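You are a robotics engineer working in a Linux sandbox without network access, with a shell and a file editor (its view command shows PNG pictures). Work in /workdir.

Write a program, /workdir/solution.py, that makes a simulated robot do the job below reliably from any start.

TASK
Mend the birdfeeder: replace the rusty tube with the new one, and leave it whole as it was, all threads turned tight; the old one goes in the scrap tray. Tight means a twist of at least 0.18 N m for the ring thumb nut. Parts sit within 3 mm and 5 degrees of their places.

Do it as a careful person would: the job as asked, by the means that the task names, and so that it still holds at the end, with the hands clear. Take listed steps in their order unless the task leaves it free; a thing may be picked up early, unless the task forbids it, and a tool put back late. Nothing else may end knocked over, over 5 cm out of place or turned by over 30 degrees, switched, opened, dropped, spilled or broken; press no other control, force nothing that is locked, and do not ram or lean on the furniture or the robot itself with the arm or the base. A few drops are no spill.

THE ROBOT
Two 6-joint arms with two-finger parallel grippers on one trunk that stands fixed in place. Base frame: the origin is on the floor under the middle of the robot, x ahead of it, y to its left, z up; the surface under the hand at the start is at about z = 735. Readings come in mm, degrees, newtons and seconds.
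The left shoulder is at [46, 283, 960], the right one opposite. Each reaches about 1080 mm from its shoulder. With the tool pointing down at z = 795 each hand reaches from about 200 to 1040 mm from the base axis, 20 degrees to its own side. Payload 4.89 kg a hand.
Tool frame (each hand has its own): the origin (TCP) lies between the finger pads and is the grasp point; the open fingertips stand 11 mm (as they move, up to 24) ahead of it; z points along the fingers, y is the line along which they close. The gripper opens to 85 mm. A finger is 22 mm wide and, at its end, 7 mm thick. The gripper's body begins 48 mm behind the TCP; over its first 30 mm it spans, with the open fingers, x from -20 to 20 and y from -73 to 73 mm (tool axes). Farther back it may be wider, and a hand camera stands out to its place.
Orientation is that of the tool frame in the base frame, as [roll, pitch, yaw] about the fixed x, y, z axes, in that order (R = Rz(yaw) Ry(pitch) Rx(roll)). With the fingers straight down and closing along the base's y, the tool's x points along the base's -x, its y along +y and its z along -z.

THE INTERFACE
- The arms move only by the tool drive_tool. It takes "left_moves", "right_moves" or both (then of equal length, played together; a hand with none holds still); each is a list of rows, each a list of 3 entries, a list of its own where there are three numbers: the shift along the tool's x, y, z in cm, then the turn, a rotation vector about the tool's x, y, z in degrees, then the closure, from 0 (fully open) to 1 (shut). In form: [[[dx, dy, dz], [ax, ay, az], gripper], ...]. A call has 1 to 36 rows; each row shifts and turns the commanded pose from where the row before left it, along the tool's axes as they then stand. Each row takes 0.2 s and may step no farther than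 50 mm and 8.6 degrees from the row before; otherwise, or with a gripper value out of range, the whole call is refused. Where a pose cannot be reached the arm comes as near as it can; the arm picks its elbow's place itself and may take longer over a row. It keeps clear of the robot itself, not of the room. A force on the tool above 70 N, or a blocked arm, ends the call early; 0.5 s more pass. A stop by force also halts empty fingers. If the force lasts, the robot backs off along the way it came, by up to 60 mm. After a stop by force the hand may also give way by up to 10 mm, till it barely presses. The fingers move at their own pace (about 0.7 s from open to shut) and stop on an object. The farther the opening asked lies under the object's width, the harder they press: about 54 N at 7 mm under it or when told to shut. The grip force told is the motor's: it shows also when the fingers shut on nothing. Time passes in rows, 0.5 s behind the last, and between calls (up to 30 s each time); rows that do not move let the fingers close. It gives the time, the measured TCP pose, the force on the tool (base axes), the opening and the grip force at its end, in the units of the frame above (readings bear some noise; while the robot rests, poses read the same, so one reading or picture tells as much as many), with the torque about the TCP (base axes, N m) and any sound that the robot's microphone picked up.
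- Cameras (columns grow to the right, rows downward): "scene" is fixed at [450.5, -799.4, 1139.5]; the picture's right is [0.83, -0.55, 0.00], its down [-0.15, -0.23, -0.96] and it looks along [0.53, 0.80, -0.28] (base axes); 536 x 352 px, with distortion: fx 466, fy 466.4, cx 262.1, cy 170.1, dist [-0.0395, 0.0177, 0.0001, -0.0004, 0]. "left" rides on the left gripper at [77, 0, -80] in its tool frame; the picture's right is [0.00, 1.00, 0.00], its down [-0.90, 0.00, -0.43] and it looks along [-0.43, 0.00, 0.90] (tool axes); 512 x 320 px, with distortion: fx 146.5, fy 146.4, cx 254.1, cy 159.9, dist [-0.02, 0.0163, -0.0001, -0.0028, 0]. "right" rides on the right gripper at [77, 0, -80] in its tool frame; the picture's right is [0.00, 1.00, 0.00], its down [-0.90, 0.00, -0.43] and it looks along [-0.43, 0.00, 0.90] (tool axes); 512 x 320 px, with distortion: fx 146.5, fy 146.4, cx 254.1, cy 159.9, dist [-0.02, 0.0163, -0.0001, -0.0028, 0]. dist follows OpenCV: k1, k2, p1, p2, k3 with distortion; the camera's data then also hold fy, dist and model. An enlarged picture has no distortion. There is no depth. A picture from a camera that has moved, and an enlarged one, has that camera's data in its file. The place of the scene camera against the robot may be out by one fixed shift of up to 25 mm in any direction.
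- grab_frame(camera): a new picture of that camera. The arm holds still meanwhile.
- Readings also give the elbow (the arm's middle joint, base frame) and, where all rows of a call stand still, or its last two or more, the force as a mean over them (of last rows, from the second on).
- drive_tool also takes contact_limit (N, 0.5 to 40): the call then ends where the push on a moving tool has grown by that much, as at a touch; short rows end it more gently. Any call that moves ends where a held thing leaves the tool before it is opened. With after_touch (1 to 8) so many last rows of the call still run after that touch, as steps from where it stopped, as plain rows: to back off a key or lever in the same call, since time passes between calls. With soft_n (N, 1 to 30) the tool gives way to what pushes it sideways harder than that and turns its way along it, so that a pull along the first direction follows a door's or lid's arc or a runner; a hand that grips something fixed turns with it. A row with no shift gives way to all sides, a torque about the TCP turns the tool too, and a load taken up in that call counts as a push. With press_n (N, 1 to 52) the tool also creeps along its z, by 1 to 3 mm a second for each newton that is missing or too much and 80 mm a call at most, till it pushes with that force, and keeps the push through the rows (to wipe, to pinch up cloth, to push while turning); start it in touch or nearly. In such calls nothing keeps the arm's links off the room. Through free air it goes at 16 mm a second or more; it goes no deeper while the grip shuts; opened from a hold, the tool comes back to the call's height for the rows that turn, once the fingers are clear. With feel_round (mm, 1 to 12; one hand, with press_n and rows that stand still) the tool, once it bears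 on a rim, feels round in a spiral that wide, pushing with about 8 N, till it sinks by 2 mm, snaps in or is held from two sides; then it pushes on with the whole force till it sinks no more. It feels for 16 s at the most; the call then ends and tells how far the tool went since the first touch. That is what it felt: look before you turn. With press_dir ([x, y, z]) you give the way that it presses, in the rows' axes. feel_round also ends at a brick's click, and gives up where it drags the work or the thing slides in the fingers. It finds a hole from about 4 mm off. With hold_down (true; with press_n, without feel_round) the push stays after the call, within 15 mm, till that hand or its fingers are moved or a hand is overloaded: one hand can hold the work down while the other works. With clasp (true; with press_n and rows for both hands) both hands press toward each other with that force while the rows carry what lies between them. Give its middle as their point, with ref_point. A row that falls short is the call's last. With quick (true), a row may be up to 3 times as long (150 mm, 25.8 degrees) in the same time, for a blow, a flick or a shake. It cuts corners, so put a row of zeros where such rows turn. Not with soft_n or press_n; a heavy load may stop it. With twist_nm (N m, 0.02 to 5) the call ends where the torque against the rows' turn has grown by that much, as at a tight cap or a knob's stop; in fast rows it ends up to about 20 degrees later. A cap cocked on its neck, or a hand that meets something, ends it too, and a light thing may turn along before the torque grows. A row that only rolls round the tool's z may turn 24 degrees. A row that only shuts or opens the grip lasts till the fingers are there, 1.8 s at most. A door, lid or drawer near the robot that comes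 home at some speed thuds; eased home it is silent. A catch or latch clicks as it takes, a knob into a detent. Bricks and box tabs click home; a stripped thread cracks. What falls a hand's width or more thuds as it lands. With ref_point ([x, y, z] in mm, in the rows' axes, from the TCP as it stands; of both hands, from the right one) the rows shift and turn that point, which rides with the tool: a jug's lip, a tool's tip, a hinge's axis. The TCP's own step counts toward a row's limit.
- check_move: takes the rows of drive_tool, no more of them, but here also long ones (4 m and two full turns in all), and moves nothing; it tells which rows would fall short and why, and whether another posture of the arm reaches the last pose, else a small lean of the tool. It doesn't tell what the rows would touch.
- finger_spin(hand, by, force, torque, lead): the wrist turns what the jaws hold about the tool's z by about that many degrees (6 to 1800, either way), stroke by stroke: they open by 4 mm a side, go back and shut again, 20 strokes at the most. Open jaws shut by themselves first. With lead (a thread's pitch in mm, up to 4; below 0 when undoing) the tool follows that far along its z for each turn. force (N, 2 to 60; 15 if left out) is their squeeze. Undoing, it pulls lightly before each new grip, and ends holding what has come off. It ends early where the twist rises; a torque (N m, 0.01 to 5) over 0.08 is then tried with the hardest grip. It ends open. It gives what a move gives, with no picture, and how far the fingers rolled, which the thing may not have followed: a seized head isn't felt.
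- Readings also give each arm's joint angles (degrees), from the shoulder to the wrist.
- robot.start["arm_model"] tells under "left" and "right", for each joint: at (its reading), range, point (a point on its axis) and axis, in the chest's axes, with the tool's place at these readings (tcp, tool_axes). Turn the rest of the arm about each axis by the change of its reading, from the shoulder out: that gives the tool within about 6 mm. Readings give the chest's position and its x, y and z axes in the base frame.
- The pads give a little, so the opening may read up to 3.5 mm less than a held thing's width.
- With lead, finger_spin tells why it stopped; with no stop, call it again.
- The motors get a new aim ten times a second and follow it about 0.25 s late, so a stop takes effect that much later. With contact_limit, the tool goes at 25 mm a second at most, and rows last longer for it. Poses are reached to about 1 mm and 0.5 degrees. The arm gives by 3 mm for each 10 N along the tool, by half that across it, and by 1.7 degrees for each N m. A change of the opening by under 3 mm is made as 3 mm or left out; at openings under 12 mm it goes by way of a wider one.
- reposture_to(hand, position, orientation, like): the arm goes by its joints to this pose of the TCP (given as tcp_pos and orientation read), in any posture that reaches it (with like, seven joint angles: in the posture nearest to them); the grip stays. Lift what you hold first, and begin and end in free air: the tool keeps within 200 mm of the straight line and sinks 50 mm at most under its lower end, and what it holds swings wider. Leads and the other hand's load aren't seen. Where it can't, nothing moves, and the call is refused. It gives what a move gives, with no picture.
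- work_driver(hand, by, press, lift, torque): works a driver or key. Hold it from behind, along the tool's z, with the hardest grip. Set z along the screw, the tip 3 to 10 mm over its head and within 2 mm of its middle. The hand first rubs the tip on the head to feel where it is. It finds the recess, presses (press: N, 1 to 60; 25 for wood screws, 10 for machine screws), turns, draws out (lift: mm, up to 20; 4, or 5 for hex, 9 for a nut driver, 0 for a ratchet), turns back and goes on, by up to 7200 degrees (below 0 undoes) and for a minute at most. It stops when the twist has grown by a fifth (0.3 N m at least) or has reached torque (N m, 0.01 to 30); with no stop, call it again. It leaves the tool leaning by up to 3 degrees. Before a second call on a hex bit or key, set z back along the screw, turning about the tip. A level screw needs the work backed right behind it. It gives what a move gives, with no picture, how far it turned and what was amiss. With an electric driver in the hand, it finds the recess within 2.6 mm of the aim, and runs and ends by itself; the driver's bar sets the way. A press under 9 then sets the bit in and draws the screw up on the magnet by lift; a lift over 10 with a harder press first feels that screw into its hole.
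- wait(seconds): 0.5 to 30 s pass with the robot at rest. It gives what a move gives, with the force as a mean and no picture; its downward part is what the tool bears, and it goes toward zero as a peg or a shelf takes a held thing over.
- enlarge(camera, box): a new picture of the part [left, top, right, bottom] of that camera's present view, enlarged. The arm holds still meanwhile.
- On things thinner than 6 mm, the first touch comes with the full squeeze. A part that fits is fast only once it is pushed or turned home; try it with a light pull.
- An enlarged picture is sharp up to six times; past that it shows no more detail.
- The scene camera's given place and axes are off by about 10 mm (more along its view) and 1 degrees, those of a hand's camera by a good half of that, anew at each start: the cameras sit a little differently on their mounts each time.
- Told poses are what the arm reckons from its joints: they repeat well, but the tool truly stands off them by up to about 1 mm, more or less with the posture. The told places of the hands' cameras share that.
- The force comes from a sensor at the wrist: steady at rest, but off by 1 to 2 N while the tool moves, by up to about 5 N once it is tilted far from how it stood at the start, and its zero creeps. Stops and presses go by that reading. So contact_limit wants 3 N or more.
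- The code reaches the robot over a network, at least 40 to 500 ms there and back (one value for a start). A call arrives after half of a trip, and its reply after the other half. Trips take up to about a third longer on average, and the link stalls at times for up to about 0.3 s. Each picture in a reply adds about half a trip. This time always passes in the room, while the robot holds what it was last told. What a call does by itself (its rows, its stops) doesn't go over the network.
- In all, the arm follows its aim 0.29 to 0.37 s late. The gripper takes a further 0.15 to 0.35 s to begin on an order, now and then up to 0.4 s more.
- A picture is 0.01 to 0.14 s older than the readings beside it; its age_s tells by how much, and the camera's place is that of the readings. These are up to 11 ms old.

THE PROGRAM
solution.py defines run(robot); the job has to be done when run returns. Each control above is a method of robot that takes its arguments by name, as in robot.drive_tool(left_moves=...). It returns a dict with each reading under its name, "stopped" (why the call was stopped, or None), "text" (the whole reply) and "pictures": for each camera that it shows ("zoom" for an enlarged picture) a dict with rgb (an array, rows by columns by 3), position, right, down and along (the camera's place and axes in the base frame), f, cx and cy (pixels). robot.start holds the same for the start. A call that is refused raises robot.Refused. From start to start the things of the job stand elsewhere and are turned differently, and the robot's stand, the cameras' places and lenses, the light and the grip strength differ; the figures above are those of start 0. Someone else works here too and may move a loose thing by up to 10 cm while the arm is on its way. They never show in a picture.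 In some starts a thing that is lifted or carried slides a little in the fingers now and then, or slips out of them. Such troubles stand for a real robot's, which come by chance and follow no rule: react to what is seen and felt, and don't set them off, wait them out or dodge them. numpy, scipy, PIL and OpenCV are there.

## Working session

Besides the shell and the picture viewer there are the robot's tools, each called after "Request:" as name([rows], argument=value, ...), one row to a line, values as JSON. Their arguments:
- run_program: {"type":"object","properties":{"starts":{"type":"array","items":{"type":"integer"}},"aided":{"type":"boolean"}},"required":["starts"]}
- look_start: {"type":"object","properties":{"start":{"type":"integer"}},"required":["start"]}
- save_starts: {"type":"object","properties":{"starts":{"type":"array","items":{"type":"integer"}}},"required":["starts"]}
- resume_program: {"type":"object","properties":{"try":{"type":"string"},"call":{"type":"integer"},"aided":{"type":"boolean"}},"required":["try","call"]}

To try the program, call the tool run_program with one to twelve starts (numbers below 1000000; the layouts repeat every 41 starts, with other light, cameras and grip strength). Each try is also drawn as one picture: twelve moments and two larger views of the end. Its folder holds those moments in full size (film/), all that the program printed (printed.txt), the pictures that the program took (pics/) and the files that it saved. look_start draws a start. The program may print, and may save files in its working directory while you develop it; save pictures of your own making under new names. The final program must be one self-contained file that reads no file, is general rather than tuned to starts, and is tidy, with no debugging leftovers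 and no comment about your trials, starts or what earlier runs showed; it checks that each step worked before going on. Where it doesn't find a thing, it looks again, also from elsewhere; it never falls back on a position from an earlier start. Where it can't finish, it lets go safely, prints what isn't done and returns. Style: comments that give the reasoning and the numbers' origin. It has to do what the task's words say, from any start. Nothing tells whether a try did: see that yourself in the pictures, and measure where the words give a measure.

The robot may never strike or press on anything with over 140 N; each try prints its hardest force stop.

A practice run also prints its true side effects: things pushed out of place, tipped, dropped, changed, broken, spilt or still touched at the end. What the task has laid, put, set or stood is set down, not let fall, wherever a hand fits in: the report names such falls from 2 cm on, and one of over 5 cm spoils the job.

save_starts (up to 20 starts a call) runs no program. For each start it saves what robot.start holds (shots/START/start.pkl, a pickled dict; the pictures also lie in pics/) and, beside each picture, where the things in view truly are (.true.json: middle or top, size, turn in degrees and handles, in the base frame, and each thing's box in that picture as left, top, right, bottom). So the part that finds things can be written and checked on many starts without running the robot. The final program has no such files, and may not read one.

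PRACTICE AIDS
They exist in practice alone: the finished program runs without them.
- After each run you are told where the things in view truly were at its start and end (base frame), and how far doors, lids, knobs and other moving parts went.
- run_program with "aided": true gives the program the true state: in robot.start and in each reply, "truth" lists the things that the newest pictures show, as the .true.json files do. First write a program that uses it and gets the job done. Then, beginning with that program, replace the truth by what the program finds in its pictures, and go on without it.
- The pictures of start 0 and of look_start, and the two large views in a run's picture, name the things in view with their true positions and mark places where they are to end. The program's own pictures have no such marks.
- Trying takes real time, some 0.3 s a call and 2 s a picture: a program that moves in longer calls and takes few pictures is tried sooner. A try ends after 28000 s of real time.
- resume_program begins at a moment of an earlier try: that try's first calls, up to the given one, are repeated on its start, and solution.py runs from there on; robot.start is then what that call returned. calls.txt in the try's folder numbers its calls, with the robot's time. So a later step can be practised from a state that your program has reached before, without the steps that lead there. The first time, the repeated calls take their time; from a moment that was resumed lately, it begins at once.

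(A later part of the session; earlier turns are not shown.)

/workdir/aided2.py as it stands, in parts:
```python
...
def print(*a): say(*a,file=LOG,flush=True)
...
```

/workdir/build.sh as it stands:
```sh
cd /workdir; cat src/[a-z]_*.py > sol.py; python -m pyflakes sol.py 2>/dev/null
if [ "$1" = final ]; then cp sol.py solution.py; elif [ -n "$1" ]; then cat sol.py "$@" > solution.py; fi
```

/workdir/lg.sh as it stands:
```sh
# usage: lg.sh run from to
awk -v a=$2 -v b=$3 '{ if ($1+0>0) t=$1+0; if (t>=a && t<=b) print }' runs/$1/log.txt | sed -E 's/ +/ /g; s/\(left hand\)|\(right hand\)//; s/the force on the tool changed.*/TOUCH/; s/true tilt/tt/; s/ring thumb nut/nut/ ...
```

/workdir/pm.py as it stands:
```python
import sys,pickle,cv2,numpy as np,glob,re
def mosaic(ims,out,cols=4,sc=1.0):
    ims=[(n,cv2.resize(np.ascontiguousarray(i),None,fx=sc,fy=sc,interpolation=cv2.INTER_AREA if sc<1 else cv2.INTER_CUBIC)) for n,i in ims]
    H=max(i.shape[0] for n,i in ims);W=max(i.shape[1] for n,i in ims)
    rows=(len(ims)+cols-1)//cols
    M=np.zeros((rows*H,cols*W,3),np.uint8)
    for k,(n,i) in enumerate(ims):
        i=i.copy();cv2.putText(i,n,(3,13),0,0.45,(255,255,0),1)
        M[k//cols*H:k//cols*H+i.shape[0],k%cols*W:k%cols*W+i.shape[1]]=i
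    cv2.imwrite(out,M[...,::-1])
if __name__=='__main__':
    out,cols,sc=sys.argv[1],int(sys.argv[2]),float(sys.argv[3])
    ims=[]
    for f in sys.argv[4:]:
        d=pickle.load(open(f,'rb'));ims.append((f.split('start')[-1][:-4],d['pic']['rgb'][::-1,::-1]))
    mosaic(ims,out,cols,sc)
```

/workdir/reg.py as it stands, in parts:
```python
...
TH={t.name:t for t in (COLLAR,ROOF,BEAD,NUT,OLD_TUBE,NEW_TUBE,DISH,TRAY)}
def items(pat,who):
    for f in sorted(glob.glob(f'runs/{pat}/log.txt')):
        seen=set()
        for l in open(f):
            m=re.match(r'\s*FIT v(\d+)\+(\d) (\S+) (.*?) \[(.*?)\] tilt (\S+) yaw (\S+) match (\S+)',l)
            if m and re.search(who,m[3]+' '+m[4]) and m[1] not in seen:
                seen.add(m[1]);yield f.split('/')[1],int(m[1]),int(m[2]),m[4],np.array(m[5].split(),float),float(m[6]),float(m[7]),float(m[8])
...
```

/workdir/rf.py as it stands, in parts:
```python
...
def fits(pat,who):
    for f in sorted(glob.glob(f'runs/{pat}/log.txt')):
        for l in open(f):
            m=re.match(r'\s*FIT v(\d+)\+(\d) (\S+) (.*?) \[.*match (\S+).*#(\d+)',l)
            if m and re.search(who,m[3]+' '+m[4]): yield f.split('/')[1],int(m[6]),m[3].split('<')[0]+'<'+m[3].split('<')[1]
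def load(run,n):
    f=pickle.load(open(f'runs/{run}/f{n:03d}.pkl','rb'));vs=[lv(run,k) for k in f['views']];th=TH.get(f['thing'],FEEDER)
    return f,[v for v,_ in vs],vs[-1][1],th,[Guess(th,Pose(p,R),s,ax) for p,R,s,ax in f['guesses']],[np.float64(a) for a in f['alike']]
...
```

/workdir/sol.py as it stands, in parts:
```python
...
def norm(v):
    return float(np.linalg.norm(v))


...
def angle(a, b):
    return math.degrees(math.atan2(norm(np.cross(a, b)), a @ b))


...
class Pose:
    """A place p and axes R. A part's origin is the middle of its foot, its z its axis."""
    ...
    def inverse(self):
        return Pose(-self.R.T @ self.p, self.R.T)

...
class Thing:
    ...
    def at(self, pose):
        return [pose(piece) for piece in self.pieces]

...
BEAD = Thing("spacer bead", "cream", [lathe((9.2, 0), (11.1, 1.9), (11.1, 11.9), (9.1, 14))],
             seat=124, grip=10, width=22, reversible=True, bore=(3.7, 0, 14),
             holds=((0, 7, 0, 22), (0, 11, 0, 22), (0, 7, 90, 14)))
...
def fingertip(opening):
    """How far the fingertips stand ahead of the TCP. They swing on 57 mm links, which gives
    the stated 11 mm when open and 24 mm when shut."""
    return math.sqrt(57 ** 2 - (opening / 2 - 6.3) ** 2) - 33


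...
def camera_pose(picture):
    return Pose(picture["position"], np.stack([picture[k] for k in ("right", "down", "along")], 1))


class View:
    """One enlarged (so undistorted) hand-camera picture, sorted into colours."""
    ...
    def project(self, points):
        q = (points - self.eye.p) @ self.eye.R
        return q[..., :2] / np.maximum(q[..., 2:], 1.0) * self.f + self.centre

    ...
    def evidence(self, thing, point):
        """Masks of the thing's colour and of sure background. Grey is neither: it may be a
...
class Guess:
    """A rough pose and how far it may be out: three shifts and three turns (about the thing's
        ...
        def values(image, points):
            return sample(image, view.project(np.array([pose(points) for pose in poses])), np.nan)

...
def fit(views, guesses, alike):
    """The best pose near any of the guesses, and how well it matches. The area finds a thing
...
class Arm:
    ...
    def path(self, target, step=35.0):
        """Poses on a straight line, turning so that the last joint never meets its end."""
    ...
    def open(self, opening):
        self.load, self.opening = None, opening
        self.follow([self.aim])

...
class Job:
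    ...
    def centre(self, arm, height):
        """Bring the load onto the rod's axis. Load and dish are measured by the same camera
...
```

View /workdir/v/b7011.png

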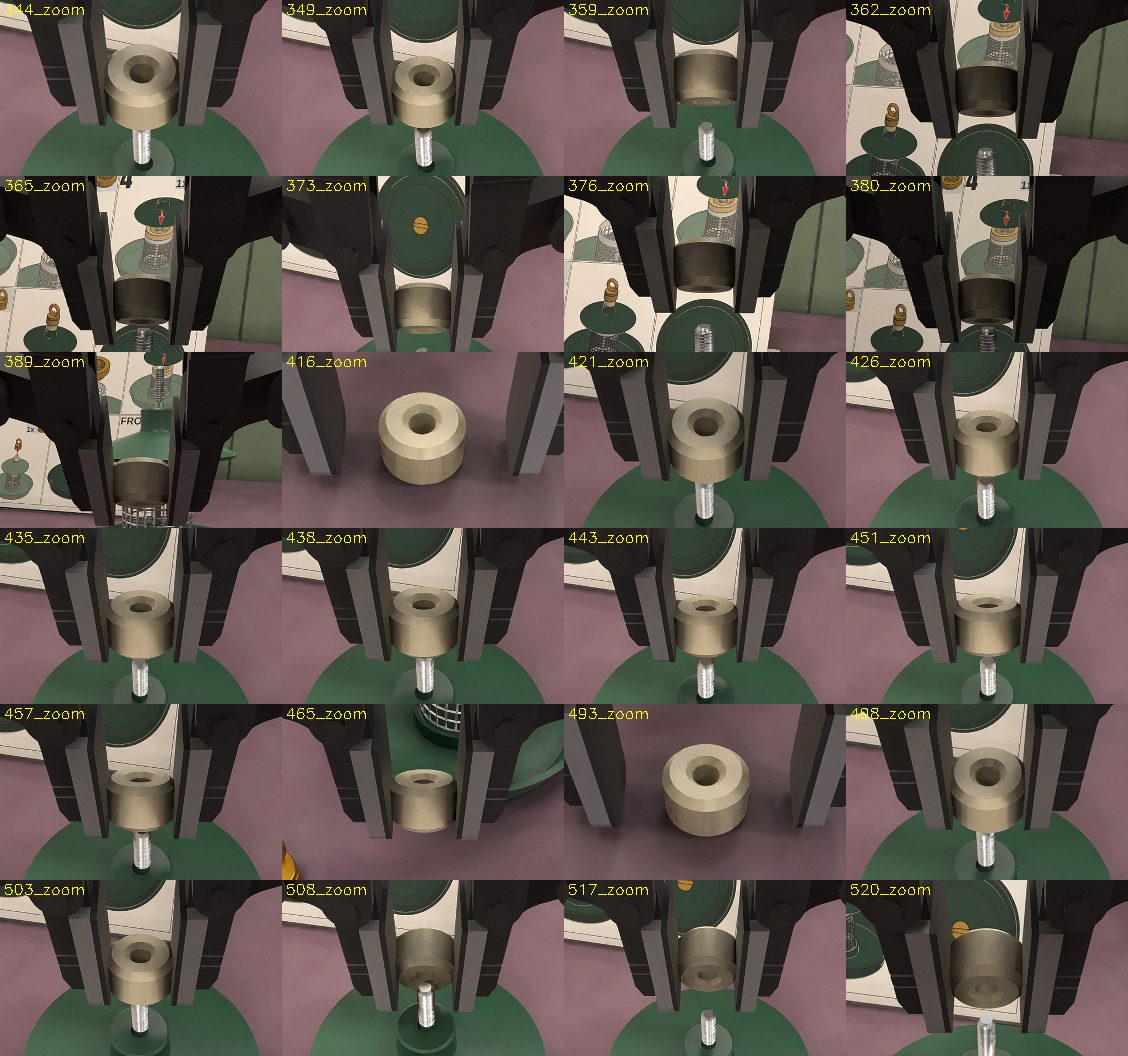

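```bash
cd /workdir && sh build.sh dev.py
```

```text
(no output)
```

Request:
run_program(starts=[7011,7038,7952], aided=true)

```text
start 7011: the program ran to its end; ended at 607 s after 402 calls; force stops 0; side effects: none; picture: runs/049_start7011/film.png
truly, at the start (base frame, mm): new tube middle [919.0, 167.0, 771.0], turned -68.0 degrees; feeder roof middle [850.0, 0.0, 844.0], turned -90.0 degrees; spacer bead middle [850.0, 0.0, 866.0], turned -90.0 degrees; ring thumb nut middle [850.0, 0.0, 893.0], turned -90.0 degrees; rusty tube middle [850.0, 0.0, 782.0], turned -90.0 degrees; scrap top [875.0, -290.0, 739.0], turned -90.0 degrees; scrap tray middle [875.0, -290.0, 752.0], turned -90.0 degrees
truly, at the end (base frame, mm): new tube middle [849.0, -1.0, 782.0], turned -80.0 degrees; feeder roof middle [849.0, -1.0, 844.0], turned -105.0 degrees; spacer bead middle [849.0, -1.0, 866.0], turned -103.0 degrees; ring thumb nut middle [849.0, 0.0, 893.0], turned -131.0 degrees; rusty tube middle [876.0, -290.0, 775.0], turned -110.0 degrees; scrap top [875.0, -290.0, 739.0], turned -90.0 degrees
Done: the feeder is whole with its new tube, and the rusty one is in the tray.

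start 7038: the program ran to its end; ended at 693 s after 405 calls; force stops 0; side effects: none; picture: runs/049_start7038/film.png
truly, at the start (base frame, mm): new tube middle [812.0, 223.0, 771.0], turned 29.0 degrees; feeder roof middle [850.0, 0.0, 844.0], turned -90.0 degrees; spacer bead middle [850.0, 0.0, 866.0], turned -90.0 degrees; ring thumb nut middle [850.0, 0.0, 893.0], turned -90.0 degrees; rusty tube middle [850.0, 0.0, 782.0], turned -90.0 degrees; scrap top [875.0, -290.0, 739.0], turned -90.0 degrees
truly, at the end (base frame, mm): new tube middle [849.0, 0.0, 782.0], turned 9.0 degrees; feeder roof middle [849.0, 1.0, 844.0], turned -101.0 degrees; spacer bead middle [850.0, 1.0, 866.0], turned -101.0 degrees; ring thumb nut middle [849.0, 0.0, 893.0], turned -130.0 degrees; rusty tube middle [875.0, -290.0, 775.0], turned -109.0 degrees; scrap top [875.0, -290.0, 739.0], turned -90.0 degrees
Done: the feeder is whole with its new tube, and the rusty one is in the tray.

start 7952: the program ran to its end; ended at 582 s after 405 calls; force stops 0; side effects: none; picture: runs/049_start7952/film.png
truly, at the start (base frame, mm): new tube middle [593.0, 315.0, 771.0], turned -65.0 degrees; feeder roof middle [700.0, 100.0, 844.0], turned -90.0 degrees; spacer bead middle [700.0, 100.0, 866.0], turned -90.0 degrees; ring thumb nut middle [700.0, 100.0, 893.0], turned -90.0 degrees; rusty tube middle [700.0, 100.0, 782.0], turned -90.0 degrees; scrap top [725.0, -190.0, 739.0], turned -90.0 degrees; scrap tray middle [725.0, -190.0, 752.0], turned -90.0 degrees
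truly, at the end (base frame, mm): new tube middle [700.0, 99.0, 782.0], turned -86.0 degrees; brass collar middle [701.0, 100.0, 820.0], turned -92.0 degrees; feeder roof middle [701.0, 100.0, 844.0], turned -92.0 degrees; spacer bead middle [701.0, 100.0, 866.0], turned -92.0 degrees; ring thumb nut middle [701.0, 100.0, 893.0], turned -131.0 degrees; rusty tube middle [723.0, -189.0, 775.0], turned -111.0 degrees; scrap top [725.0, -190.0, 739.0], turned -90.0 degrees
Done: the feeder is whole with its new tube, and the rusty one is in the tray.
```

```bash
cd /workdir && cat > rp.py <<'EOF'
# replay on pictures of a run without hooks; mount and tint come from a dev run of the same start
import json,glob,pickle,sys,cv2
from sol import *
np.set_printoptions(precision=1,suppress=True,linewidth=170)
def calib(dev):
    out={}
    side=None
    for f in sorted(glob.glob(f'runs/{dev}/v*.pkl')):
        d=pickle.load(open(f,'rb'))
        if np.any(d['mount']):
            cam=Pose(d['p'],d['R']).inverse()@camera_pose(d['pic'])
            out[tuple(np.round(d['mount'],3))]=(d['mount'],d['tint'],cam,d['who'])
    return list(out.values())
def view(run,n,cal,w):
    j=json.load(open(f'runs/{run}/pics/{n:03d}_zoom.json'))
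    pic={k:(np.array(v) if isinstance(v,list) else v) for k,v in j.items()}
    pic['rgb']=cv2.imread(f'runs/{run}/pics/{n:03d}_zoom.png')[...,::-1].copy()
    mount,tint,cam,_=cal
    tool=camera_pose(pic)@cam.inverse()
    return View(pic,tint,mount,tool,w),tool
def draw(v,thing,poses,mask=True):
    im=v.rgb[...,::-1].astype(np.uint8).copy()
    own,back=v.evidence(thing,poses[0].p)
    m=np.zeros_like(im);m[own]=(255,255,255);m[back]=(90,0,0)
    for img in (im,m):
        for p,c in zip(poses,[(0,255,0),(0,0,255),(255,0,255),(0,255,255)]):
            for piece in thing.at(p):
                cv2.polylines(img,[cv2.convexHull((v.project(piece)*16).astype(np.int32))],True,c,1,cv2.LINE_AA,4)
    return np.hstack([im[::-1,::-1][:,90:-90],m[::-1,::-1][:,90:-90]])
if __name__=='__main__':
    cals=calib('049_start7011')
    for c in cals: print(c[0],np.round(c[1],2),c[2].p,c[3])
EOF
python rp.py; cat runs/048_start7011/pics/344_zoom.json | head -30; grep -E "FIT.*bead" runs/049_start7011/log.txt | cut -c1-170
```

```text
[-0.3  2.  -4.2 -0.3 -0.8  0.1] [  0.3   0.  103.9] [ 76.5  -0.1 -79.5] check_seat<put_on<step
[-1.9 -6.8  0.3  0.  -0.1 -0.2] [  0.3   0.1 107. ] [ 77.4  -0.6 -79.9] see<confirm<step
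{"position": [775.5, -27.3, 999.5], "right": [-0.3392, 0.9407, -0.001], "down": [0.8495, 0.3068, 0.4292], "along": [0.4041, 0.1448, -0.9032], "f": 787.0, "cx": 239.0, "cy": -59.6, "age_s": 0.104}         FIT v41+0 see_load<set_down<park spacer bead [706.8 -42.  815.6] tilt 0.1 yaw -10 match 1.00 err [-0.2  1.   0.6] true tilt 0 yaw -100.0 #30
         FIT v41+0 see_load<set_down<park spacer bead [707.1 -42.1 815.4] tilt 0.8 yaw -10 match 1.00 err [-0.   0.9  0.4] true tilt 0 yaw -100.0 #31
         FIT v42+0 see<set_down<park spacer bead [706.  -42.7 735. ] tilt 0.0 yaw -10 match 1.00 err [-0.   0.3  0. ] true tilt 0 yaw -101.0 #32
         FIT v83+0 see<moved<take spacer bead [705.1 -43.6 735. ] tilt 0.0 yaw -10 match 1.00 err [-0.9 -0.6  0. ] true tilt 0 yaw -101.0 #82
         FIT v84+0 see<moved<take spacer bead [704.9 -44.  735. ] tilt 0.0 yaw -10 match 1.00 err [-1.1 -1.   0. ] true tilt 0 yaw -101.0 #83
         FIT v85+0 see<moved<take spacer bead [705.  -43.8 735. ] tilt 0.0 yaw -10 match 1.00 err [-1.  -0.8  0. ] true tilt 0 yaw -101.0 #84
         FIT v87+0 see_load<centre<put_on spacer bead [848.7  -0.9 893.2] tilt 0.2 yaw -10 match 0.42 err [-0.3  0.1 -0.8] true tilt 0 yaw -101.0 #86
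         FIT v87+0 see_load<centre<put_on spacer bead [848.3  -1.  893.8] tilt 0.3 yaw -10 match 0.44 err [-0.7 -0.1 -0.2] true tilt 0 yaw -101.0 #87
         FIT v89+0 check_seat<put_on<step spacer bead [848.1  -1.3 859.1] tilt 0.0 yaw -10 match 1.00 err [-0.9 -0.3  0.1] true tilt 0 yaw -101.0 #89
```

```bash
cd /workdir && export OMP_NUM_THREADS=1 && cat > rp1.py <<'EOF'
from rp import *
cals=calib('049_start7011')
ims=[]
for n in (344,421,498):
  for ci in (1,):
    v,tool=view('048_start7011',n,cals[ci],22)
    # prior: upright over the rod
    prior=Pose((849,0,735+158.5))
    h=tool.inverse()@prior
    # nominal grip
    ax=tool.R
    prior=Pose(tool(Z*(fingertip(22)-8))-Z*BEAD.grip)
    slid=fit([v],[Guess(BEAD,prior,(4,.7,4,0,0,0),tool.R)],[])
    tur=fit([v],[Guess(BEAD,prior,(5,.7,5,0,10,0),tool.R)],[])
    print(n,'tool',tool.p,round(angle(tool.z,-Z),1),'prior',prior.p,'slid',slid[0].p,round(slid[1],2),'turned',tur[0].p,round(tur[0].tilt,1),round(tur[1],2))
    ims.append(draw(v,BEAD,[prior,slid[0],tur[0]]))
cv2.imwrite('v/rp.png',np.vstack(ims))
EOF
python rp1.py
```

```text
344 tool [848.   -0.6 919.4] 0.1 prior [848.   -0.6 893.6] slid [838.7  -4.9 908.2] 0.51 turned [842.   -3.5 906.1] 15.8 0.57
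421 tool [847.5  -1.3 919.7] 0.3 prior [847.4  -1.2 893.9] slid [838.2  -4.6 908.9] 0.56 turned [840.8  -3.8 907.5] 13.5 0.59
498 tool [847.3  -1.8 919.1] 0.2 prior [847.2  -1.8 893.3] slid [836.7  -5.6 909.8] 0.5 turned [840.3  -4.5 907.5] 16.0 0.57
```

View /workdir/v/rp.png

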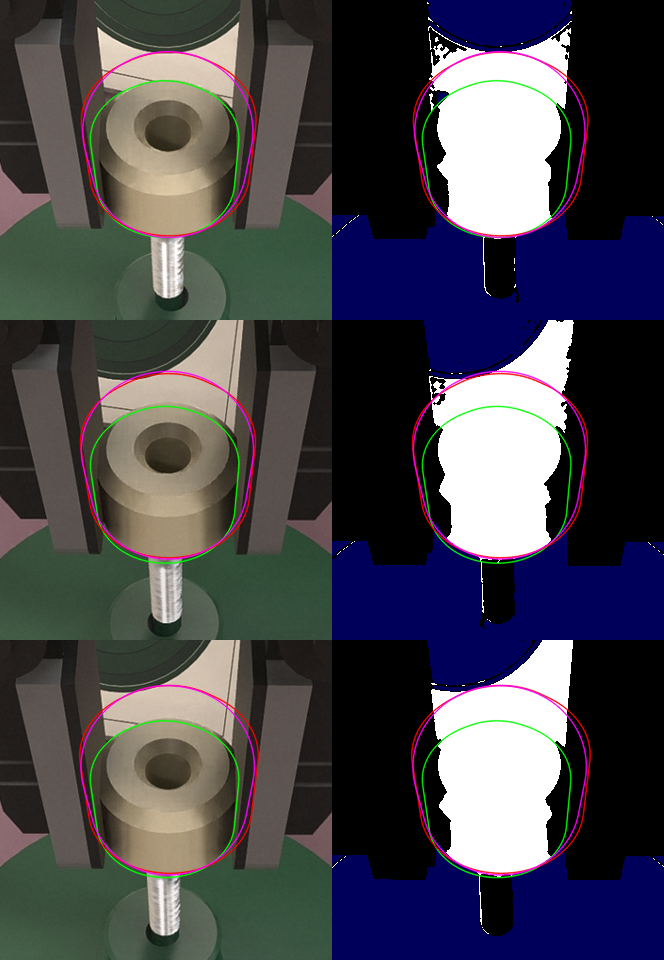

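```bash
cd /workdir && python - <<'EOF'
import glob,re,collections,numpy as np
np.set_printoptions(precision=2,suppress=True,linewidth=170)
D=collections.defaultdict(list)
for f in sorted(glob.glob('runs/0[2-4]*/log.txt')):
    for l in open(f):
        m=re.search(r'FIT v(\d+)\+0 see_load<(\w+)\S* (.*?) \[(.*?)\] tilt ([\d.]+) yaw (-?\d+) match ([\d.]+) (?:err \[(.*?)\] true tilt (\S+))?',l)
        if m:
            e=np.array(m[8].split(),float) if m[8] else np.full(3,np.nan)
            D[m[3],m[2]].append((float(m[7]),np.hypot(*e[:2]),e[2],f.split('/')[1],m[1],m[4]))
for k,v in sorted(D.items()):
    # best of each pair
    b={}
    for r in v: 
        if (r[3],r[4]) not in b or r[0]>b[r[3],r[4]][0]+0.05: b[r[3],r[4]]=r
    v=list(b.values());a=np.array([r[:3] for r in v])
    print(k,len(v),'match pct 0,5,25,50',np.percentile(a[:,0],[0,5,25,50]),'xy err 50,95,100',np.nanpercentile(a[:,1],[50,95,100]),'|z|',np.nanpercentile(abs(a[:,2]),[50,95,100]))
    if k[1]=='centre' and k[0]!='new tube':
        for r in sorted(v)[:8]: print('      ',r[3],'v'+r[4],r[0],round(r[1],1),r[2],r[5])
EOF
```

```text
('brass collar', 'centre') 61 match pct 0,5,25,50 [0.62 0.71 0.86 0.92] xy err 50,95,100 [  0.78   3.16 237.09] |z| [  0.4   1.9 159.2]
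       033_start1342 v69 0.62 0.8 0.1 750.3  -1.7 893.7
       020_start30 v75 0.66 3.5 7.0 745.7  -1.1 899.6
       020_start30 v77 0.68 1.1 -1.9 757.9   1.8 886.7
       020_start28 v69 0.71 0.7 0.5 849.3  -2.6 894.1
       031_start116 v69 0.73 1.4 0.4 748.5 -52.2 893. 
       021_start34 v76 0.76 1.2 -0.1 748.9 -48.8 893.5
       020_start34 v84 0.78 0.9 -0.7 750.4 -49.2 893.9
       020_start35 v76 0.81 236.2 159.2 748.  149.5 893.8
('brass collar', 'set_down') 54 match pct 0,5,25,50 [0.83 0.92 0.97 0.98] xy err 50,95,100 [0.74 1.53 1.7 ] |z| [0.5  0.97 1.1 ]
('new tube', 'centre') 113 match pct 0,5,25,50 [0.74 0.83 0.93 0.98] xy err 50,95,100 [  1.17   2.53 192.88] |z| [  0.6    1.44 158.8 ]
('ring thumb nut', 'centre') 106 match pct 0,5,25,50 [0.81 0.87 0.97 1.  ] xy err 50,95,100 [  0.9    2.25 162.3 ] |z| [  0.6    1.73 158.7 ]
       045_start191 v287 0.81 1.2 -0.1 840.8   7.2 893.8
       045_start191 v221 0.83 0.3 1.0 843.2   7.  893.9
       045_start191 v194 0.84 1.5 0.2 849.1   2.6 893.1
       045_start191 v154 0.84 2.3 -0.5 850.5   0.2 893.4
       020_start33 v94 0.87 0.6 0.0 800.1  49.5 893.9
       045_start191 v167 0.87 1.1 -0.5 850.7   1.  893.4
       045_start191 v275 0.87 1.5 -0.9 841.1   6.9 893. 
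       021_start20 v105 0.88 1.9 -1.4 699.5   1.9 891.5
('ring thumb nut', 'set_down') 108 match pct 0,5,25,50 [0.93 0.95 0.98 1.  ] xy err 50,95,100 [0.73 1.69 2.91] |z| [ 0.7   2.26 84.9 ]
('roof', 'centre') 55 match pct 0,5,25,50 [0.69 0.75 0.81 0.84] xy err 50,95,100 [  0.85   2.24 191.15] |z| [  0.4   0.9 158.7]
       043_start3008 v76 0.69 0.8 0.4 748.8  -0.8 892.9
       021_start35 v76 0.73 1.0 0.9 749.2 149.6 893.4
       020_start35 v85 0.74 191.2 158.7 748.2 148.8 894.2
       046_start3001 v85 0.75 0.7 -0.2 849.   -0.7 895.3
       043_start3001 v82 0.76 0.6 -0.3 849.4  -0.5 894.2
       033_start1342 v76 0.76 0.7 0.1 751.5  -2.4 893.6
       020_start32 v83 0.76 0.8 0.8 799.9 149.2 894.3
       043_start3009 v78 0.78 0.4 0.2 750.8  99.7 892.7
('roof', 'set_down') 56 match pct 0,5,25,50 [0.19 0.95 1.   1.  ] xy err 50,95,100 [ 0.79  1.81 51.51] |z| [ 0.3   1.32 23.3 ]
('rusty tube', 'set_down') 55 match pct 0,5,25,50 [0.93 0.96 0.97 0.98] xy err 50,95,100 [0.98 2.21 3.67] |z| [0.3 0.7 1.1]
('spacer bead', 'centre') 55 match pct 0,5,25,50 [0.42 0.97 0.98 1.  ] xy err 50,95,100 [  0.91   2.37 150.55] |z| [  0.5    0.93 158.7 ]
       049_start7011 v87 0.42 0.3 -0.8 848.7  -0.9 893.2
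       020_start33 v87 0.94 0.9 0.4 798.2  49.7 893.4
       031_start116 v83 0.97 0.8 0.4 749.3 -51.3 894.4
       031_start152 v83 0.97 0.8 0.3 749.5   1.5 893.3
       043_start3004 v87 0.97 0.9 0.7 698.7 151.8 893.7
       031_start191 v83 0.97 1.2 0.0 848.7   1.2 893. 
       043_start3011 v105 0.97 1.3 -0.6 750.2 -49.4 893.4
       021_start12 v124 0.97 2.0 0.8 750.8  49.2 893.8
('spacer bead', 'set_down') 56 match pct 0,5,25,50 [0.92 0.96 0.98 1.  ] xy err 50,95,100 [0.72 1.64 2.08] |z| [0.35 0.93 1.2 ]
```

```bash
cd /workdir && cat rf.py | head -40; echo ------; cat reg.py | head -50; du -sh runs; df -h /workdir | tail -1
```

```text
# rf.py pattern regex : replay saved fits; compare with logged result and truth
from reg import *
import collections
def fits(pat,who):
    for f in sorted(glob.glob(f'runs/{pat}/log.txt')):
        for l in open(f):
            m=re.match(r'\s*FIT v(\d+)\+(\d) (\S+) (.*?) \[.*match (\S+).*#(\d+)',l)
            if m and re.search(who,m[3]+' '+m[4]): yield f.split('/')[1],int(m[6]),m[3].split('<')[0]+'<'+m[3].split('<')[1]
def load(run,n):
    f=pickle.load(open(f'runs/{run}/f{n:03d}.pkl','rb'));vs=[lv(run,k) for k in f['views']];th=TH.get(f['thing'],FEEDER)
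    return f,[v for v,_ in vs],vs[-1][1],th,[Guess(th,Pose(p,R),s,ax) for p,R,s,ax in f['guesses']],[np.float64(a) for a in f['alike']]
def go(c):
    run,n,who=c;f,views,d,th,gs,alike=load(run,n);p,m=fit(views,gs,alike);t=d['truth'].get(TN[th])
    if not t: return None
    e=lambda p:norm((p(th.middle)-t['centre'])[:2 if th in(DISH,TRAY) else 3])
    return who,run[4:],n,f['m'],m,e(Pose(*f['pose'])),e(p)
if __name__=='__main__':
    G=collections.defaultdict(list)
    for r in Pool(2).map(go,list(fits(sys.argv[1],sys.argv[2]))):
        if r: G[r[0]].append(r)
    np.set_printoptions(precision=2)
    for k,R in G.items():
        a=np.array([r[3:] for r in R])
        print(k,len(R),'match',np.percentile(a[:,0],[0,50]),'->',np.percentile(a[:,1],[0,50]),'err',np.percentile(a[:,2],[50,90,100]),'->',np.percentile(a[:,3],[50,90,100]),[r[1:3] for r in sorted(R,key=lambda r:r[5]-r[6])[:2]])
------
# usage: reg.py runpattern regex  -> replays upright `see` fits from a perturbed true pose
from rl import *
from multiprocessing import Pool
TH={t.name:t for t in (COLLAR,ROOF,BEAD,NUT,OLD_TUBE,NEW_TUBE,DISH,TRAY)}
def items(pat,who):
    for f in sorted(glob.glob(f'runs/{pat}/log.txt')):
        seen=set()
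        for l in open(f):
            m=re.match(r'\s*FIT v(\d+)\+(\d) (\S+) (.*?) \[(.*?)\] tilt (\S+) yaw (\S+) match (\S+)',l)
            if m and re.search(who,m[3]+' '+m[4]) and m[1] not in seen:
                seen.add(m[1]);yield f.split('/')[1],int(m[1]),int(m[2]),m[4],np.array(m[5].split(),float),float(m[6]),float(m[7]),float(m[8])
def alike_of(d,th):
    cols={"gold": ("gold", "rust"), "rust": ("orange",)}.get(th.colour,(th.colour,))
    return [P for o in TN if o is not th and o.colour in cols and TN[o] in d['truth'] for P in o.at(tpose(d,o))]
def one(it):
    run,n,k,th,p,tilt,yaw,m0=it
    th=TH[th]
    if tilt>5: return None
    vs=[lv(run,n+i) for i in range(k+1)];d=vs[-1][1];t=tpose(d,th)
    g=Pose(p+[2,-1.5,0],turn(yaw*Z))
    q,m=fit([v for v,_ in vs],shifted_guesses(th,g,6),alike_of(d,th))
    return run.split('start')[1],n,m0,m,norm((p-t.p)[:2]),norm((q.p-t.p)[:2])
if __name__=='__main__':
  for who in sys.argv[2:]:
    R=[r for r in Pool(2).map(one,list(items(sys.argv[1],who))) if r]
    a=np.array([r[2:] for r in R]);np.set_printoptions(precision=2)
    print(who,len(R),'match old',np.percentile(a[:,0],[0,10,50]),'new',np.percentile(a[:,1],[0,10,50]),'err old',np.percentile(a[:,2],[50,90,100]),'new',np.percentile(a[:,3],[50,90,100]))
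    print('  worst',[(r[0],r[1],round(r[3],2)) for r in sorted(R,key=lambda r:r[3])[:5]])
8.7G	runs
/dev/vda        252G   11G   71G  13% /
```

```bash
cd /workdir && export OMP_NUM_THREADS=1 && cat rl.py | head -30; cat > bm.py <<'EOF'
from rf import *
import rp
ims=[]
seen=set()
for run,n,who in fits('0[34]*','see_load<centre.* spacer bead'):
    s=run.split('_')[1]
    if s in seen: continue
    seen.add(s)
    f,views,d,th,gs,alike=load(run,n)
    im=rp.draw(views[0],th,[Pose(*f['pose'])])
    im=cv2.resize(im,None,fx=.4,fy=.4,interpolation=cv2.INTER_AREA);cv2.putText(im,s[5:],(2,12),0,.45,(0,255,255),1);ims.append(im)
ims=ims[-30:]
while len(ims)%5: ims.append(0*ims[0])
cv2.imwrite('v/bm.png',np.vstack([np.hstack(ims[i:i+5]) for i in range(0,len(ims),5)]));print(len(seen))
EOF
python bm.py
```

```text
import pickle,glob,sys,numpy as np,cv2
from sol import *
from pm import mosaic
np.set_printoptions(precision=1,suppress=True,linewidth=170)
def lv(run,n,mount=None):
    d=pickle.load(open(f'runs/{run}/v{n:03d}.pkl','rb'))
    return View(d['pic'],d['tint'],d['mount'] if mount is None else mount,Pose(d['p'],d['R']),d['w']),d
def draw(v,th,pose,size=None):
    im=v.rgb.astype(np.uint8).copy()
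    for P in th.at(pose): cv2.polylines(im,[cv2.convexHull((v.project(P)*16).astype(np.int32))],True,(0,255,255),1,cv2.LINE_AA,4)
    if size: im=cv2.getRectSubPix(im,(size,size),tuple(v.project(pose(th.middle))))
    return im[::-1,::-1]
TN={COLLAR:'brass collar',ROOF:'feeder roof',BEAD:'spacer bead',NUT:'ring thumb nut',OLD_TUBE:'rusty tube',NEW_TUBE:'new tube',DISH:'birdfeeder dish',TRAY:'scrap tray'}
def tpose(d,th):
    t=d['truth'][TN[th]];return Pose([*t['centre'][:2],t['foot_top_z'][0]],turn(Z*(t['yaw']+90*(th is TRAY))))
def looks(pat,who):
    for f in sorted(glob.glob(f'runs/{pat}/log.txt')):
        seen=set()
        for l in open(f):
            m=re.match(r'\s*FIT v(\d+)\+0 (\S+) (.*?) \[',l)
            if m and re.search(who,m[2]+' '+m[3]) and m[1] not in seen:
                seen.add(m[1]);yield f.split('/')[1],int(m[1])
import re
PAL=dict(table=(120,60,140),green=(0,160,0),gold=(255,200,0),cream=(255,255,255),rust=(130,50,0),orange=(255,90,0),silver=(90,200,255))
def masks(v,th=None,pose=None):
    im=np.zeros(v.rgb.shape,np.uint8)
    for k in ('table','silver','cream','green','orange','rust','gold'): im[v.masks[k]]=PAL[k]
    if th:
        own,back=v.evidence(th,pose.p)
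        im[own&~v.masks[th.colour]]//=2;im[own&~v.masks[th.colour]]+=np.array([0,90,0],np.uint8)
29
```

View /workdir/v/bm.png

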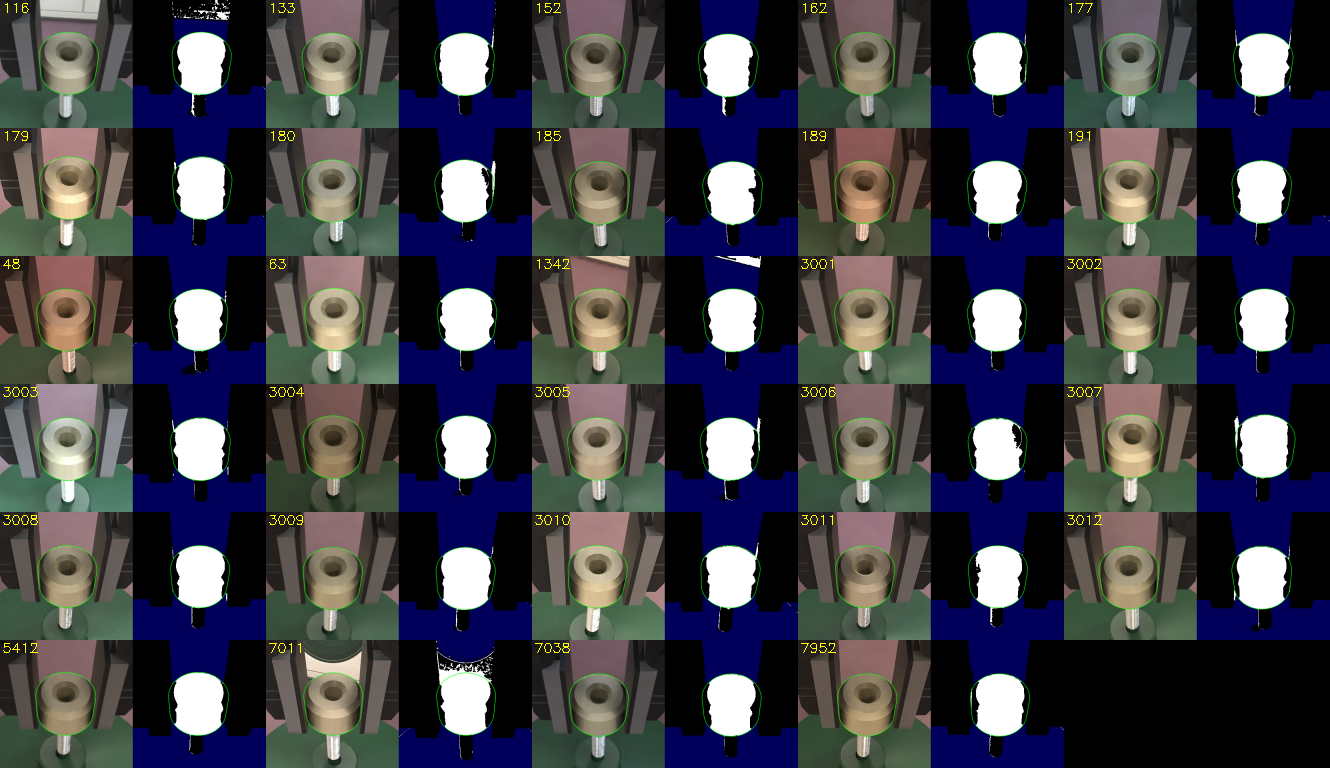

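```bash
cd /workdir && export OMP_NUM_THREADS=1 && cat > sl.py <<'EOF'
from rf import *
R=[]
for run,n,who in fits('0*','see_load'):
    try: f=pickle.load(open(f'runs/{run}/f{n:03d}.pkl','rb'))
    except FileNotFoundError: continue
    th=TH[f['thing']];p0=Pose(*f['guesses'][0][:2]);p=Pose(*f['pose'])
    sh=norm(p(th.middle)-p0(th.middle))
    if sh>4 and f['guesses'][0][2][4]==0:
        d=pickle.load(open(f"runs/{run}/v{f['views'][0]:03d}.pkl",'rb'));t=d['truth'].get(TN[th])
        R.append((round(f['m'],2),run,n,who,th.name,round(sh,1),t and (round(norm(p0(th.middle)-t['centre']),1),round(norm(p(th.middle)-t['centre']),1))))
print(len(R))
for r in sorted(R)[:28]: print(r)
print('largest shifts',sorted([r[5] for r in R])[-12:])
EOF
python sl.py
```

```text
20
(np.float64(0.19), '021_start12', 117, 'see_load<set_down', 'roof', 7.2, (1.5, 8.5))
(np.float64(0.24), '017_start13', 55, 'see_load<set_down', 'rusty tube', 19.4, (26.7, 8.3))
(np.float64(0.48), '017_start13', 57, 'see_load<set_down', 'rusty tube', 4.6, (9.0, 6.7))
(np.float64(0.59), '020_start30', 84, 'see_load<centre', 'brass collar', 6.0, (1.6, 7.5))
(np.float64(0.6), '021_start2', 98, 'see_load<set_down', 'roof', 21.5, (1.7, 19.8))
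(np.float64(0.62), '019_start2', 117, 'see_load<set_down', 'roof', 32.5, (2.0, 33.4))
(np.float64(0.63), '019_start12', 372, 'see_load<set_down', 'roof', 5.0, (5.2, 1.3))
(np.float64(0.66), '020_start30', 78, 'see_load<centre', 'brass collar', 6.7, (1.4, 7.8))
(np.float64(0.71), '031_start63', 65, 'see_load<centre', 'new tube', 7.1, (2.8, 4.3))
(np.float64(0.8), '020_start29', 75, 'see_load<centre', 'roof', 4.5, (5.1, 2.9))
(np.float64(0.81), '020_start35', 79, 'see_load<centre', 'brass collar', 4.1, (285.7, 283.6))
(np.float64(0.88), '020_start35', 106, 'see_load<centre', 'ring thumb nut', 4.2, (226.7, 224.7))
(np.float64(0.92), '021_start12', 83, 'see_load<centre', 'brass collar', 6.9, (6.5, 0.6))
(np.float64(0.92), '043_start3011', 77, 'see_load<centre', 'brass collar', 7.2, (6.9, 0.5))
(np.float64(0.96), '017_start1', 31, 'see_load<set_down', 'ring thumb nut', 4.7, (3.6, 2.4))
(np.float64(0.99), '043_start3002', 113, 'see_load<set_down', 'ring thumb nut', 6.2, (0.9, 6.5))
(np.float64(1.0), '016_start31', 98, 'see_load<centre', 'ring thumb nut', 4.6, (4.8, 1.2))
(np.float64(1.0), '018_start1', 55, 'see_load<set_down', 'roof', 7.2, (3.0, 5.3))
(np.float64(1.0), '019_start12', 396, 'see_load<set_down', 'roof', 5.3, (6.0, 0.8))
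(np.float64(1.0), '043_start3011', 49, 'see_load<set_down', 'brass collar', 6.5, (6.5, 1.0))
largest shifts [6.0, 6.2, 6.5, 6.7, 6.9, 7.1, 7.2, 7.2, 7.2, 19.4, 21.5, 32.5]
```

```bash
cd /workdir && python - <<'EOF'
import json,glob,re,os
for run in ('048_start7038','048_start7952'):
    t={int(l.split()[0]):float(l.split()[1]) for l in open(f'runs/{run}/calls.txt') if l[0].isdigit()}
    print(run)
    for f in sorted(glob.glob(f'runs/{run}/pics/*_zoom.json')):
        n=int(os.path.basename(f)[:3]); j=json.load(open(f))
        if n>300 or (run.endswith('7952') and 45<n<175): print(n,t[n],[round(x) for x in j['position']],round(j['f']),end=' | ')
    print()
EOF
```

```text
048_start7038
303 532.9 [778, 30, 964] 265 | 304 533.2 [778, 30, 964] 511 | 308 538.0 [619, -118, 994] 404 | 310 539.4 [619, -118, 875] 284 | 313 544.0 [620, -118, 856] 263 | 317 551.7 [774, 23, 1014] 329 | 318 553.0 [774, 23, 1014] 256 | 326 575.2 [775, 22, 996] 304 | 327 576.6 [775, 22, 995] 316 | 329 578.4 [636, -8, 995] 870 | 331 585.0 [637, -8, 860] 821 | 334 588.4 [636, -9, 841] 830 | 338 594.9 [774, 23, 999] 310 | 339 595.2 [775, 23, 1000] 775 | 345 606.5 [774, 23, 1010] 324 | 346 619.8 [774, 23, 1010] 859 | 348 621.9 [620, 68, 995] 665 | 350 623.4 [621, 68, 887] 588 | 353 627.6 [621, 68, 858] 534 | 357 635.3 [836, -74, 1016] 332 | 358 636.7 [836, -74, 1016] 505 | 370 662.4 [621, 68, 937] 505 | 375 670.3 [622, 69, 903] 638 | 379 677.0 [622, 69, 1125] 304 | 382 682.6 [661, 286, 1083] 877 | 384 684.1 [426, 141, 1072] 878 | 386 687.4 [522, -127, 1084] 869 | 388 690.7 [732, -25, 1124] 862 | 390 694.9 [622, 69, 995] 673 | 392 696.4 [622, 69, 888] 588 | 395 701.4 [622, 71, 858] 533 | 400 708.6 [836, -74, 1017] 334 | 401 710.5 [836, -74, 1017] 505 | 411 730.1 [775, 1, 1004] 315 | 420 747.0 [773, 2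, 1001] 312 | 428 764.1 [775, 2, 1002] 312 | 436 773.6 [774, 2, 1001] 312 | Traceback (most recent call last):
  File "<stdin>", line 7, in <module>
KeyError: 445
```

```bash
cd /workdir && sed -n 354,372p runs/048_start7038/calls.txt | tr '\n' ';'; echo; tail -3 runs/048_start7038/calls.txt; python - <<'EOF'
import json,glob,re,os
for run in ('048_start7952',):
    t={int(l.split()[0]):float(l.split()[1]) for l in open(f'runs/{run}/calls.txt') if l[0].isdigit()}
    print(run)
    for f in sorted(glob.glob(f'runs/{run}/pics/*_zoom.json')):
        n=int(os.path.basename(f)[:3]); j=json.load(open(f))
        if n>330 or (45<n<185): print(n,t.get(n),[round(x) for x in j['position']],round(j['f']),end=' | ')
    print()
EOF
grep -E "put_on|screw_on" runs/049_start7038/log.txt | sed -E 's/ +/ /g; s/\(left hand\)|\(right hand\)//; s/the force on the tool changed.*/TOUCH/; s/\[ /[/g' | cut -c1-150 | awk '/ w [56]\./' | head -9
```

```text
354 630.7 s drive_tool;355 634.6 s drive_tool;356 634.9 s enlarge;357 635.3 s enlarge;358 636.7 s drive_tool;359 639.0 s drive_tool;360 641.9 s drive_tool;361 644.7 s drive_tool;362 647.6 s drive_tool;363 650.7 s drive_tool;364 652.5 s drive_tool;365 654.6 s drive_tool;366 657.1 s drive_tool;367 657.4 s enlarge;368 658.7 s drive_tool;369 660.3 s drive_tool;370 662.4 s drive_tool;371 664.0 s drive_tool;372 665.6 s drive_tool;
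439 782.4 s drive_tool
440 782.6 s enlarge
441 785.6 s drive_tool
048_start7952
47 80.1 [573, 54, 1051] 360 | 50 82.3 [531, 146, 1026] 363 | 52 100.3 [625, 299, 1125] 306 | 54 103.3 [740, 469, 1083] 620 | 57 108.5 [562, 263, 1072] 646 | 60 112.2 [721, 40, 1082] 621 | 62 115.7 [638, 221, 1094] 604 | 65 116.8 [436, 521, 1087] 627 | 67 117.1 [300, 307, 1073] 655 | 70 118.2 [475, 114, 1085] 627 | 72 121.1 [379, 274, 1094] 607 | 75 125.8 [624, 100, 1026] 346 | 76 127.3 [624, 100, 1026] 414 | 78 130.2 [702, 177, 1026] 346 | 79 131.6 [702, 177, 1026] 414 | 81 135.1 [701, 176, 1026] 348 | 82 135.1 [701, 176, 1026] 411 | 85 138.6 [701, 176, 1026] 348 | 86 140.1 [701, 176, 1026] 597 | 100 160.0 [638, 146, 996] 310 | 112 186.5 [638, 146, 999] 314 | 122 196.6 [637, 146, 1000] 316 | 125 201.4 [654, 312, 1082] 460 | 128 204.9 [463, 169, 1072] 479 | 130 207.2 [553, -56, 1082] 460 | 132 210.1 [745, 38, 1126] 430 | 135 214.5 [641, 148, 1026] 349 | 136 216.7 [641, 148, 1027] 414 | 138 217.8 [639, 143, 1026] 346 | 139 218.6 [639, 143, 1026] 597 | 151 235.1 [639, 147, 998] 313 | 162 250.3 [638, 144, 1002] 316 | 173 270.5 [639, 144, 1003] 318 | 183 280.1 [638, 144, 1004] 320 | 333 481.2 [414, 228, 856] 267 | 337 487.8 [626, 118, 1015] 334 | 338 488.9 [626, 118, 1015] 262 | 344 504.0 [628, 120, 996] 310 | 345 505.4 [628, 120, 996] 322 | 347 507.9 [504, 52, 996] 880 | 349 509.7 [505, 52, 861] 833 | 353 515.5 [504, 50, 841] 846 | 357 520.8 [627, 120, 999] 314 | 358 521.8 [627, 121, 999] 790 | 364 531.4 [626, 120, 1010] 327 | 365 531.4 [626, 120, 1010] 881 | 367 534.0 [465, 128, 995] 675 | 369 537.0 [467, 130, 888] 590 | 372 542.2 [466, 127, 858] 545 | 376 544.9 [688, 25, 1017] 336 | 377 546.6 [688, 25, 1016] 511 | 388 562.0 [621, 93, 1002] 320 | 398 582.9 [624, 94, 1002] 316 | 407 598.2 [624, 94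, 1001] 316 | 415 608.7 [624, 94, 1000] 314 | 426 622.7 [624, 93, 999] 313 | 434 None [623, 94, 997] 312 | 443 None [624, 94, 997] 310 | 453 None [744, 163, 995] 308 | 461 None [749, 160, 996] 310 | 468 None [750, 159, 1041] 368 | 469 None [750, 159, 1041] 612 | 472 None [504, -221, 1130] 878 | 
 545.7 l travel<put_on<step n15 [848.4 1.5 937. ] [-179.9 -0.1 -100. ] F [-0.1 0.4 0.1] Mz 0.01 w 6.0 42.0 j 99.3 
 550.0 l probe<lower<put_on n10 [849.5 0.1 924.5] [-179.9 0. -100.2] F [0.7 -0.1 1. ] Mz 0.01 w 6.0 41.8 j 99.2 row 8 : TOUCH
 552.9 l twist<screw_on<put_on n10 [849. 0.9 924.1] [180. -0.1 -165. ] F [-0.6 0.8 -2.1] Mz 0.04 w 6.0 42.3 j 34.4 
 555.7 l twist<screw_on<put_on n10 [849. 1.6 923.7] [180. 0.1 130.4] F [5.6 -1.8 -0.5] Mz 0.04 w 6.0 42.6 j -30.3 
 558.6 l twist<screw_on<put_on n10 [850.2 1.6 923.4] [-179.7 0. 65.4] F [-4.5 2.1 -1.6] Mz 0.04 w 6.0 42.6 j -95.3 
 561.4 l twist<screw_on<put_on n10 [850.6 0.9 923. ] [-179.9 0.1 0.9] F [-0.8 0.1 -2.5] Mz 0.02 w 6.0 42.0 j -159.8 
 562.9 l probe<threaded<screw_on n5 [850.6 0.9 923. ] [-179.9 0.1 0.9] F [-0.9 0.3 -1.3] Mz -0.01 w 6.0 42.0 j -159.7 row 4 : TOUCH
 570.3 l close<regrip<screw_on n1 [848.4 0.9 922.9] [-179.9 0.1 -179.3] F [0.8 -2.9 0.6] Mz 0.0 w 6.0 41.7 j 20.0 
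 571.9 l twist<screw_on<put_on n4 [849. 2.2 922.4] [-179.9 0. 120.6] F [1.6 3.3 0.9] Mz 0.03 w 6.0 41.6 j -40.2 
```

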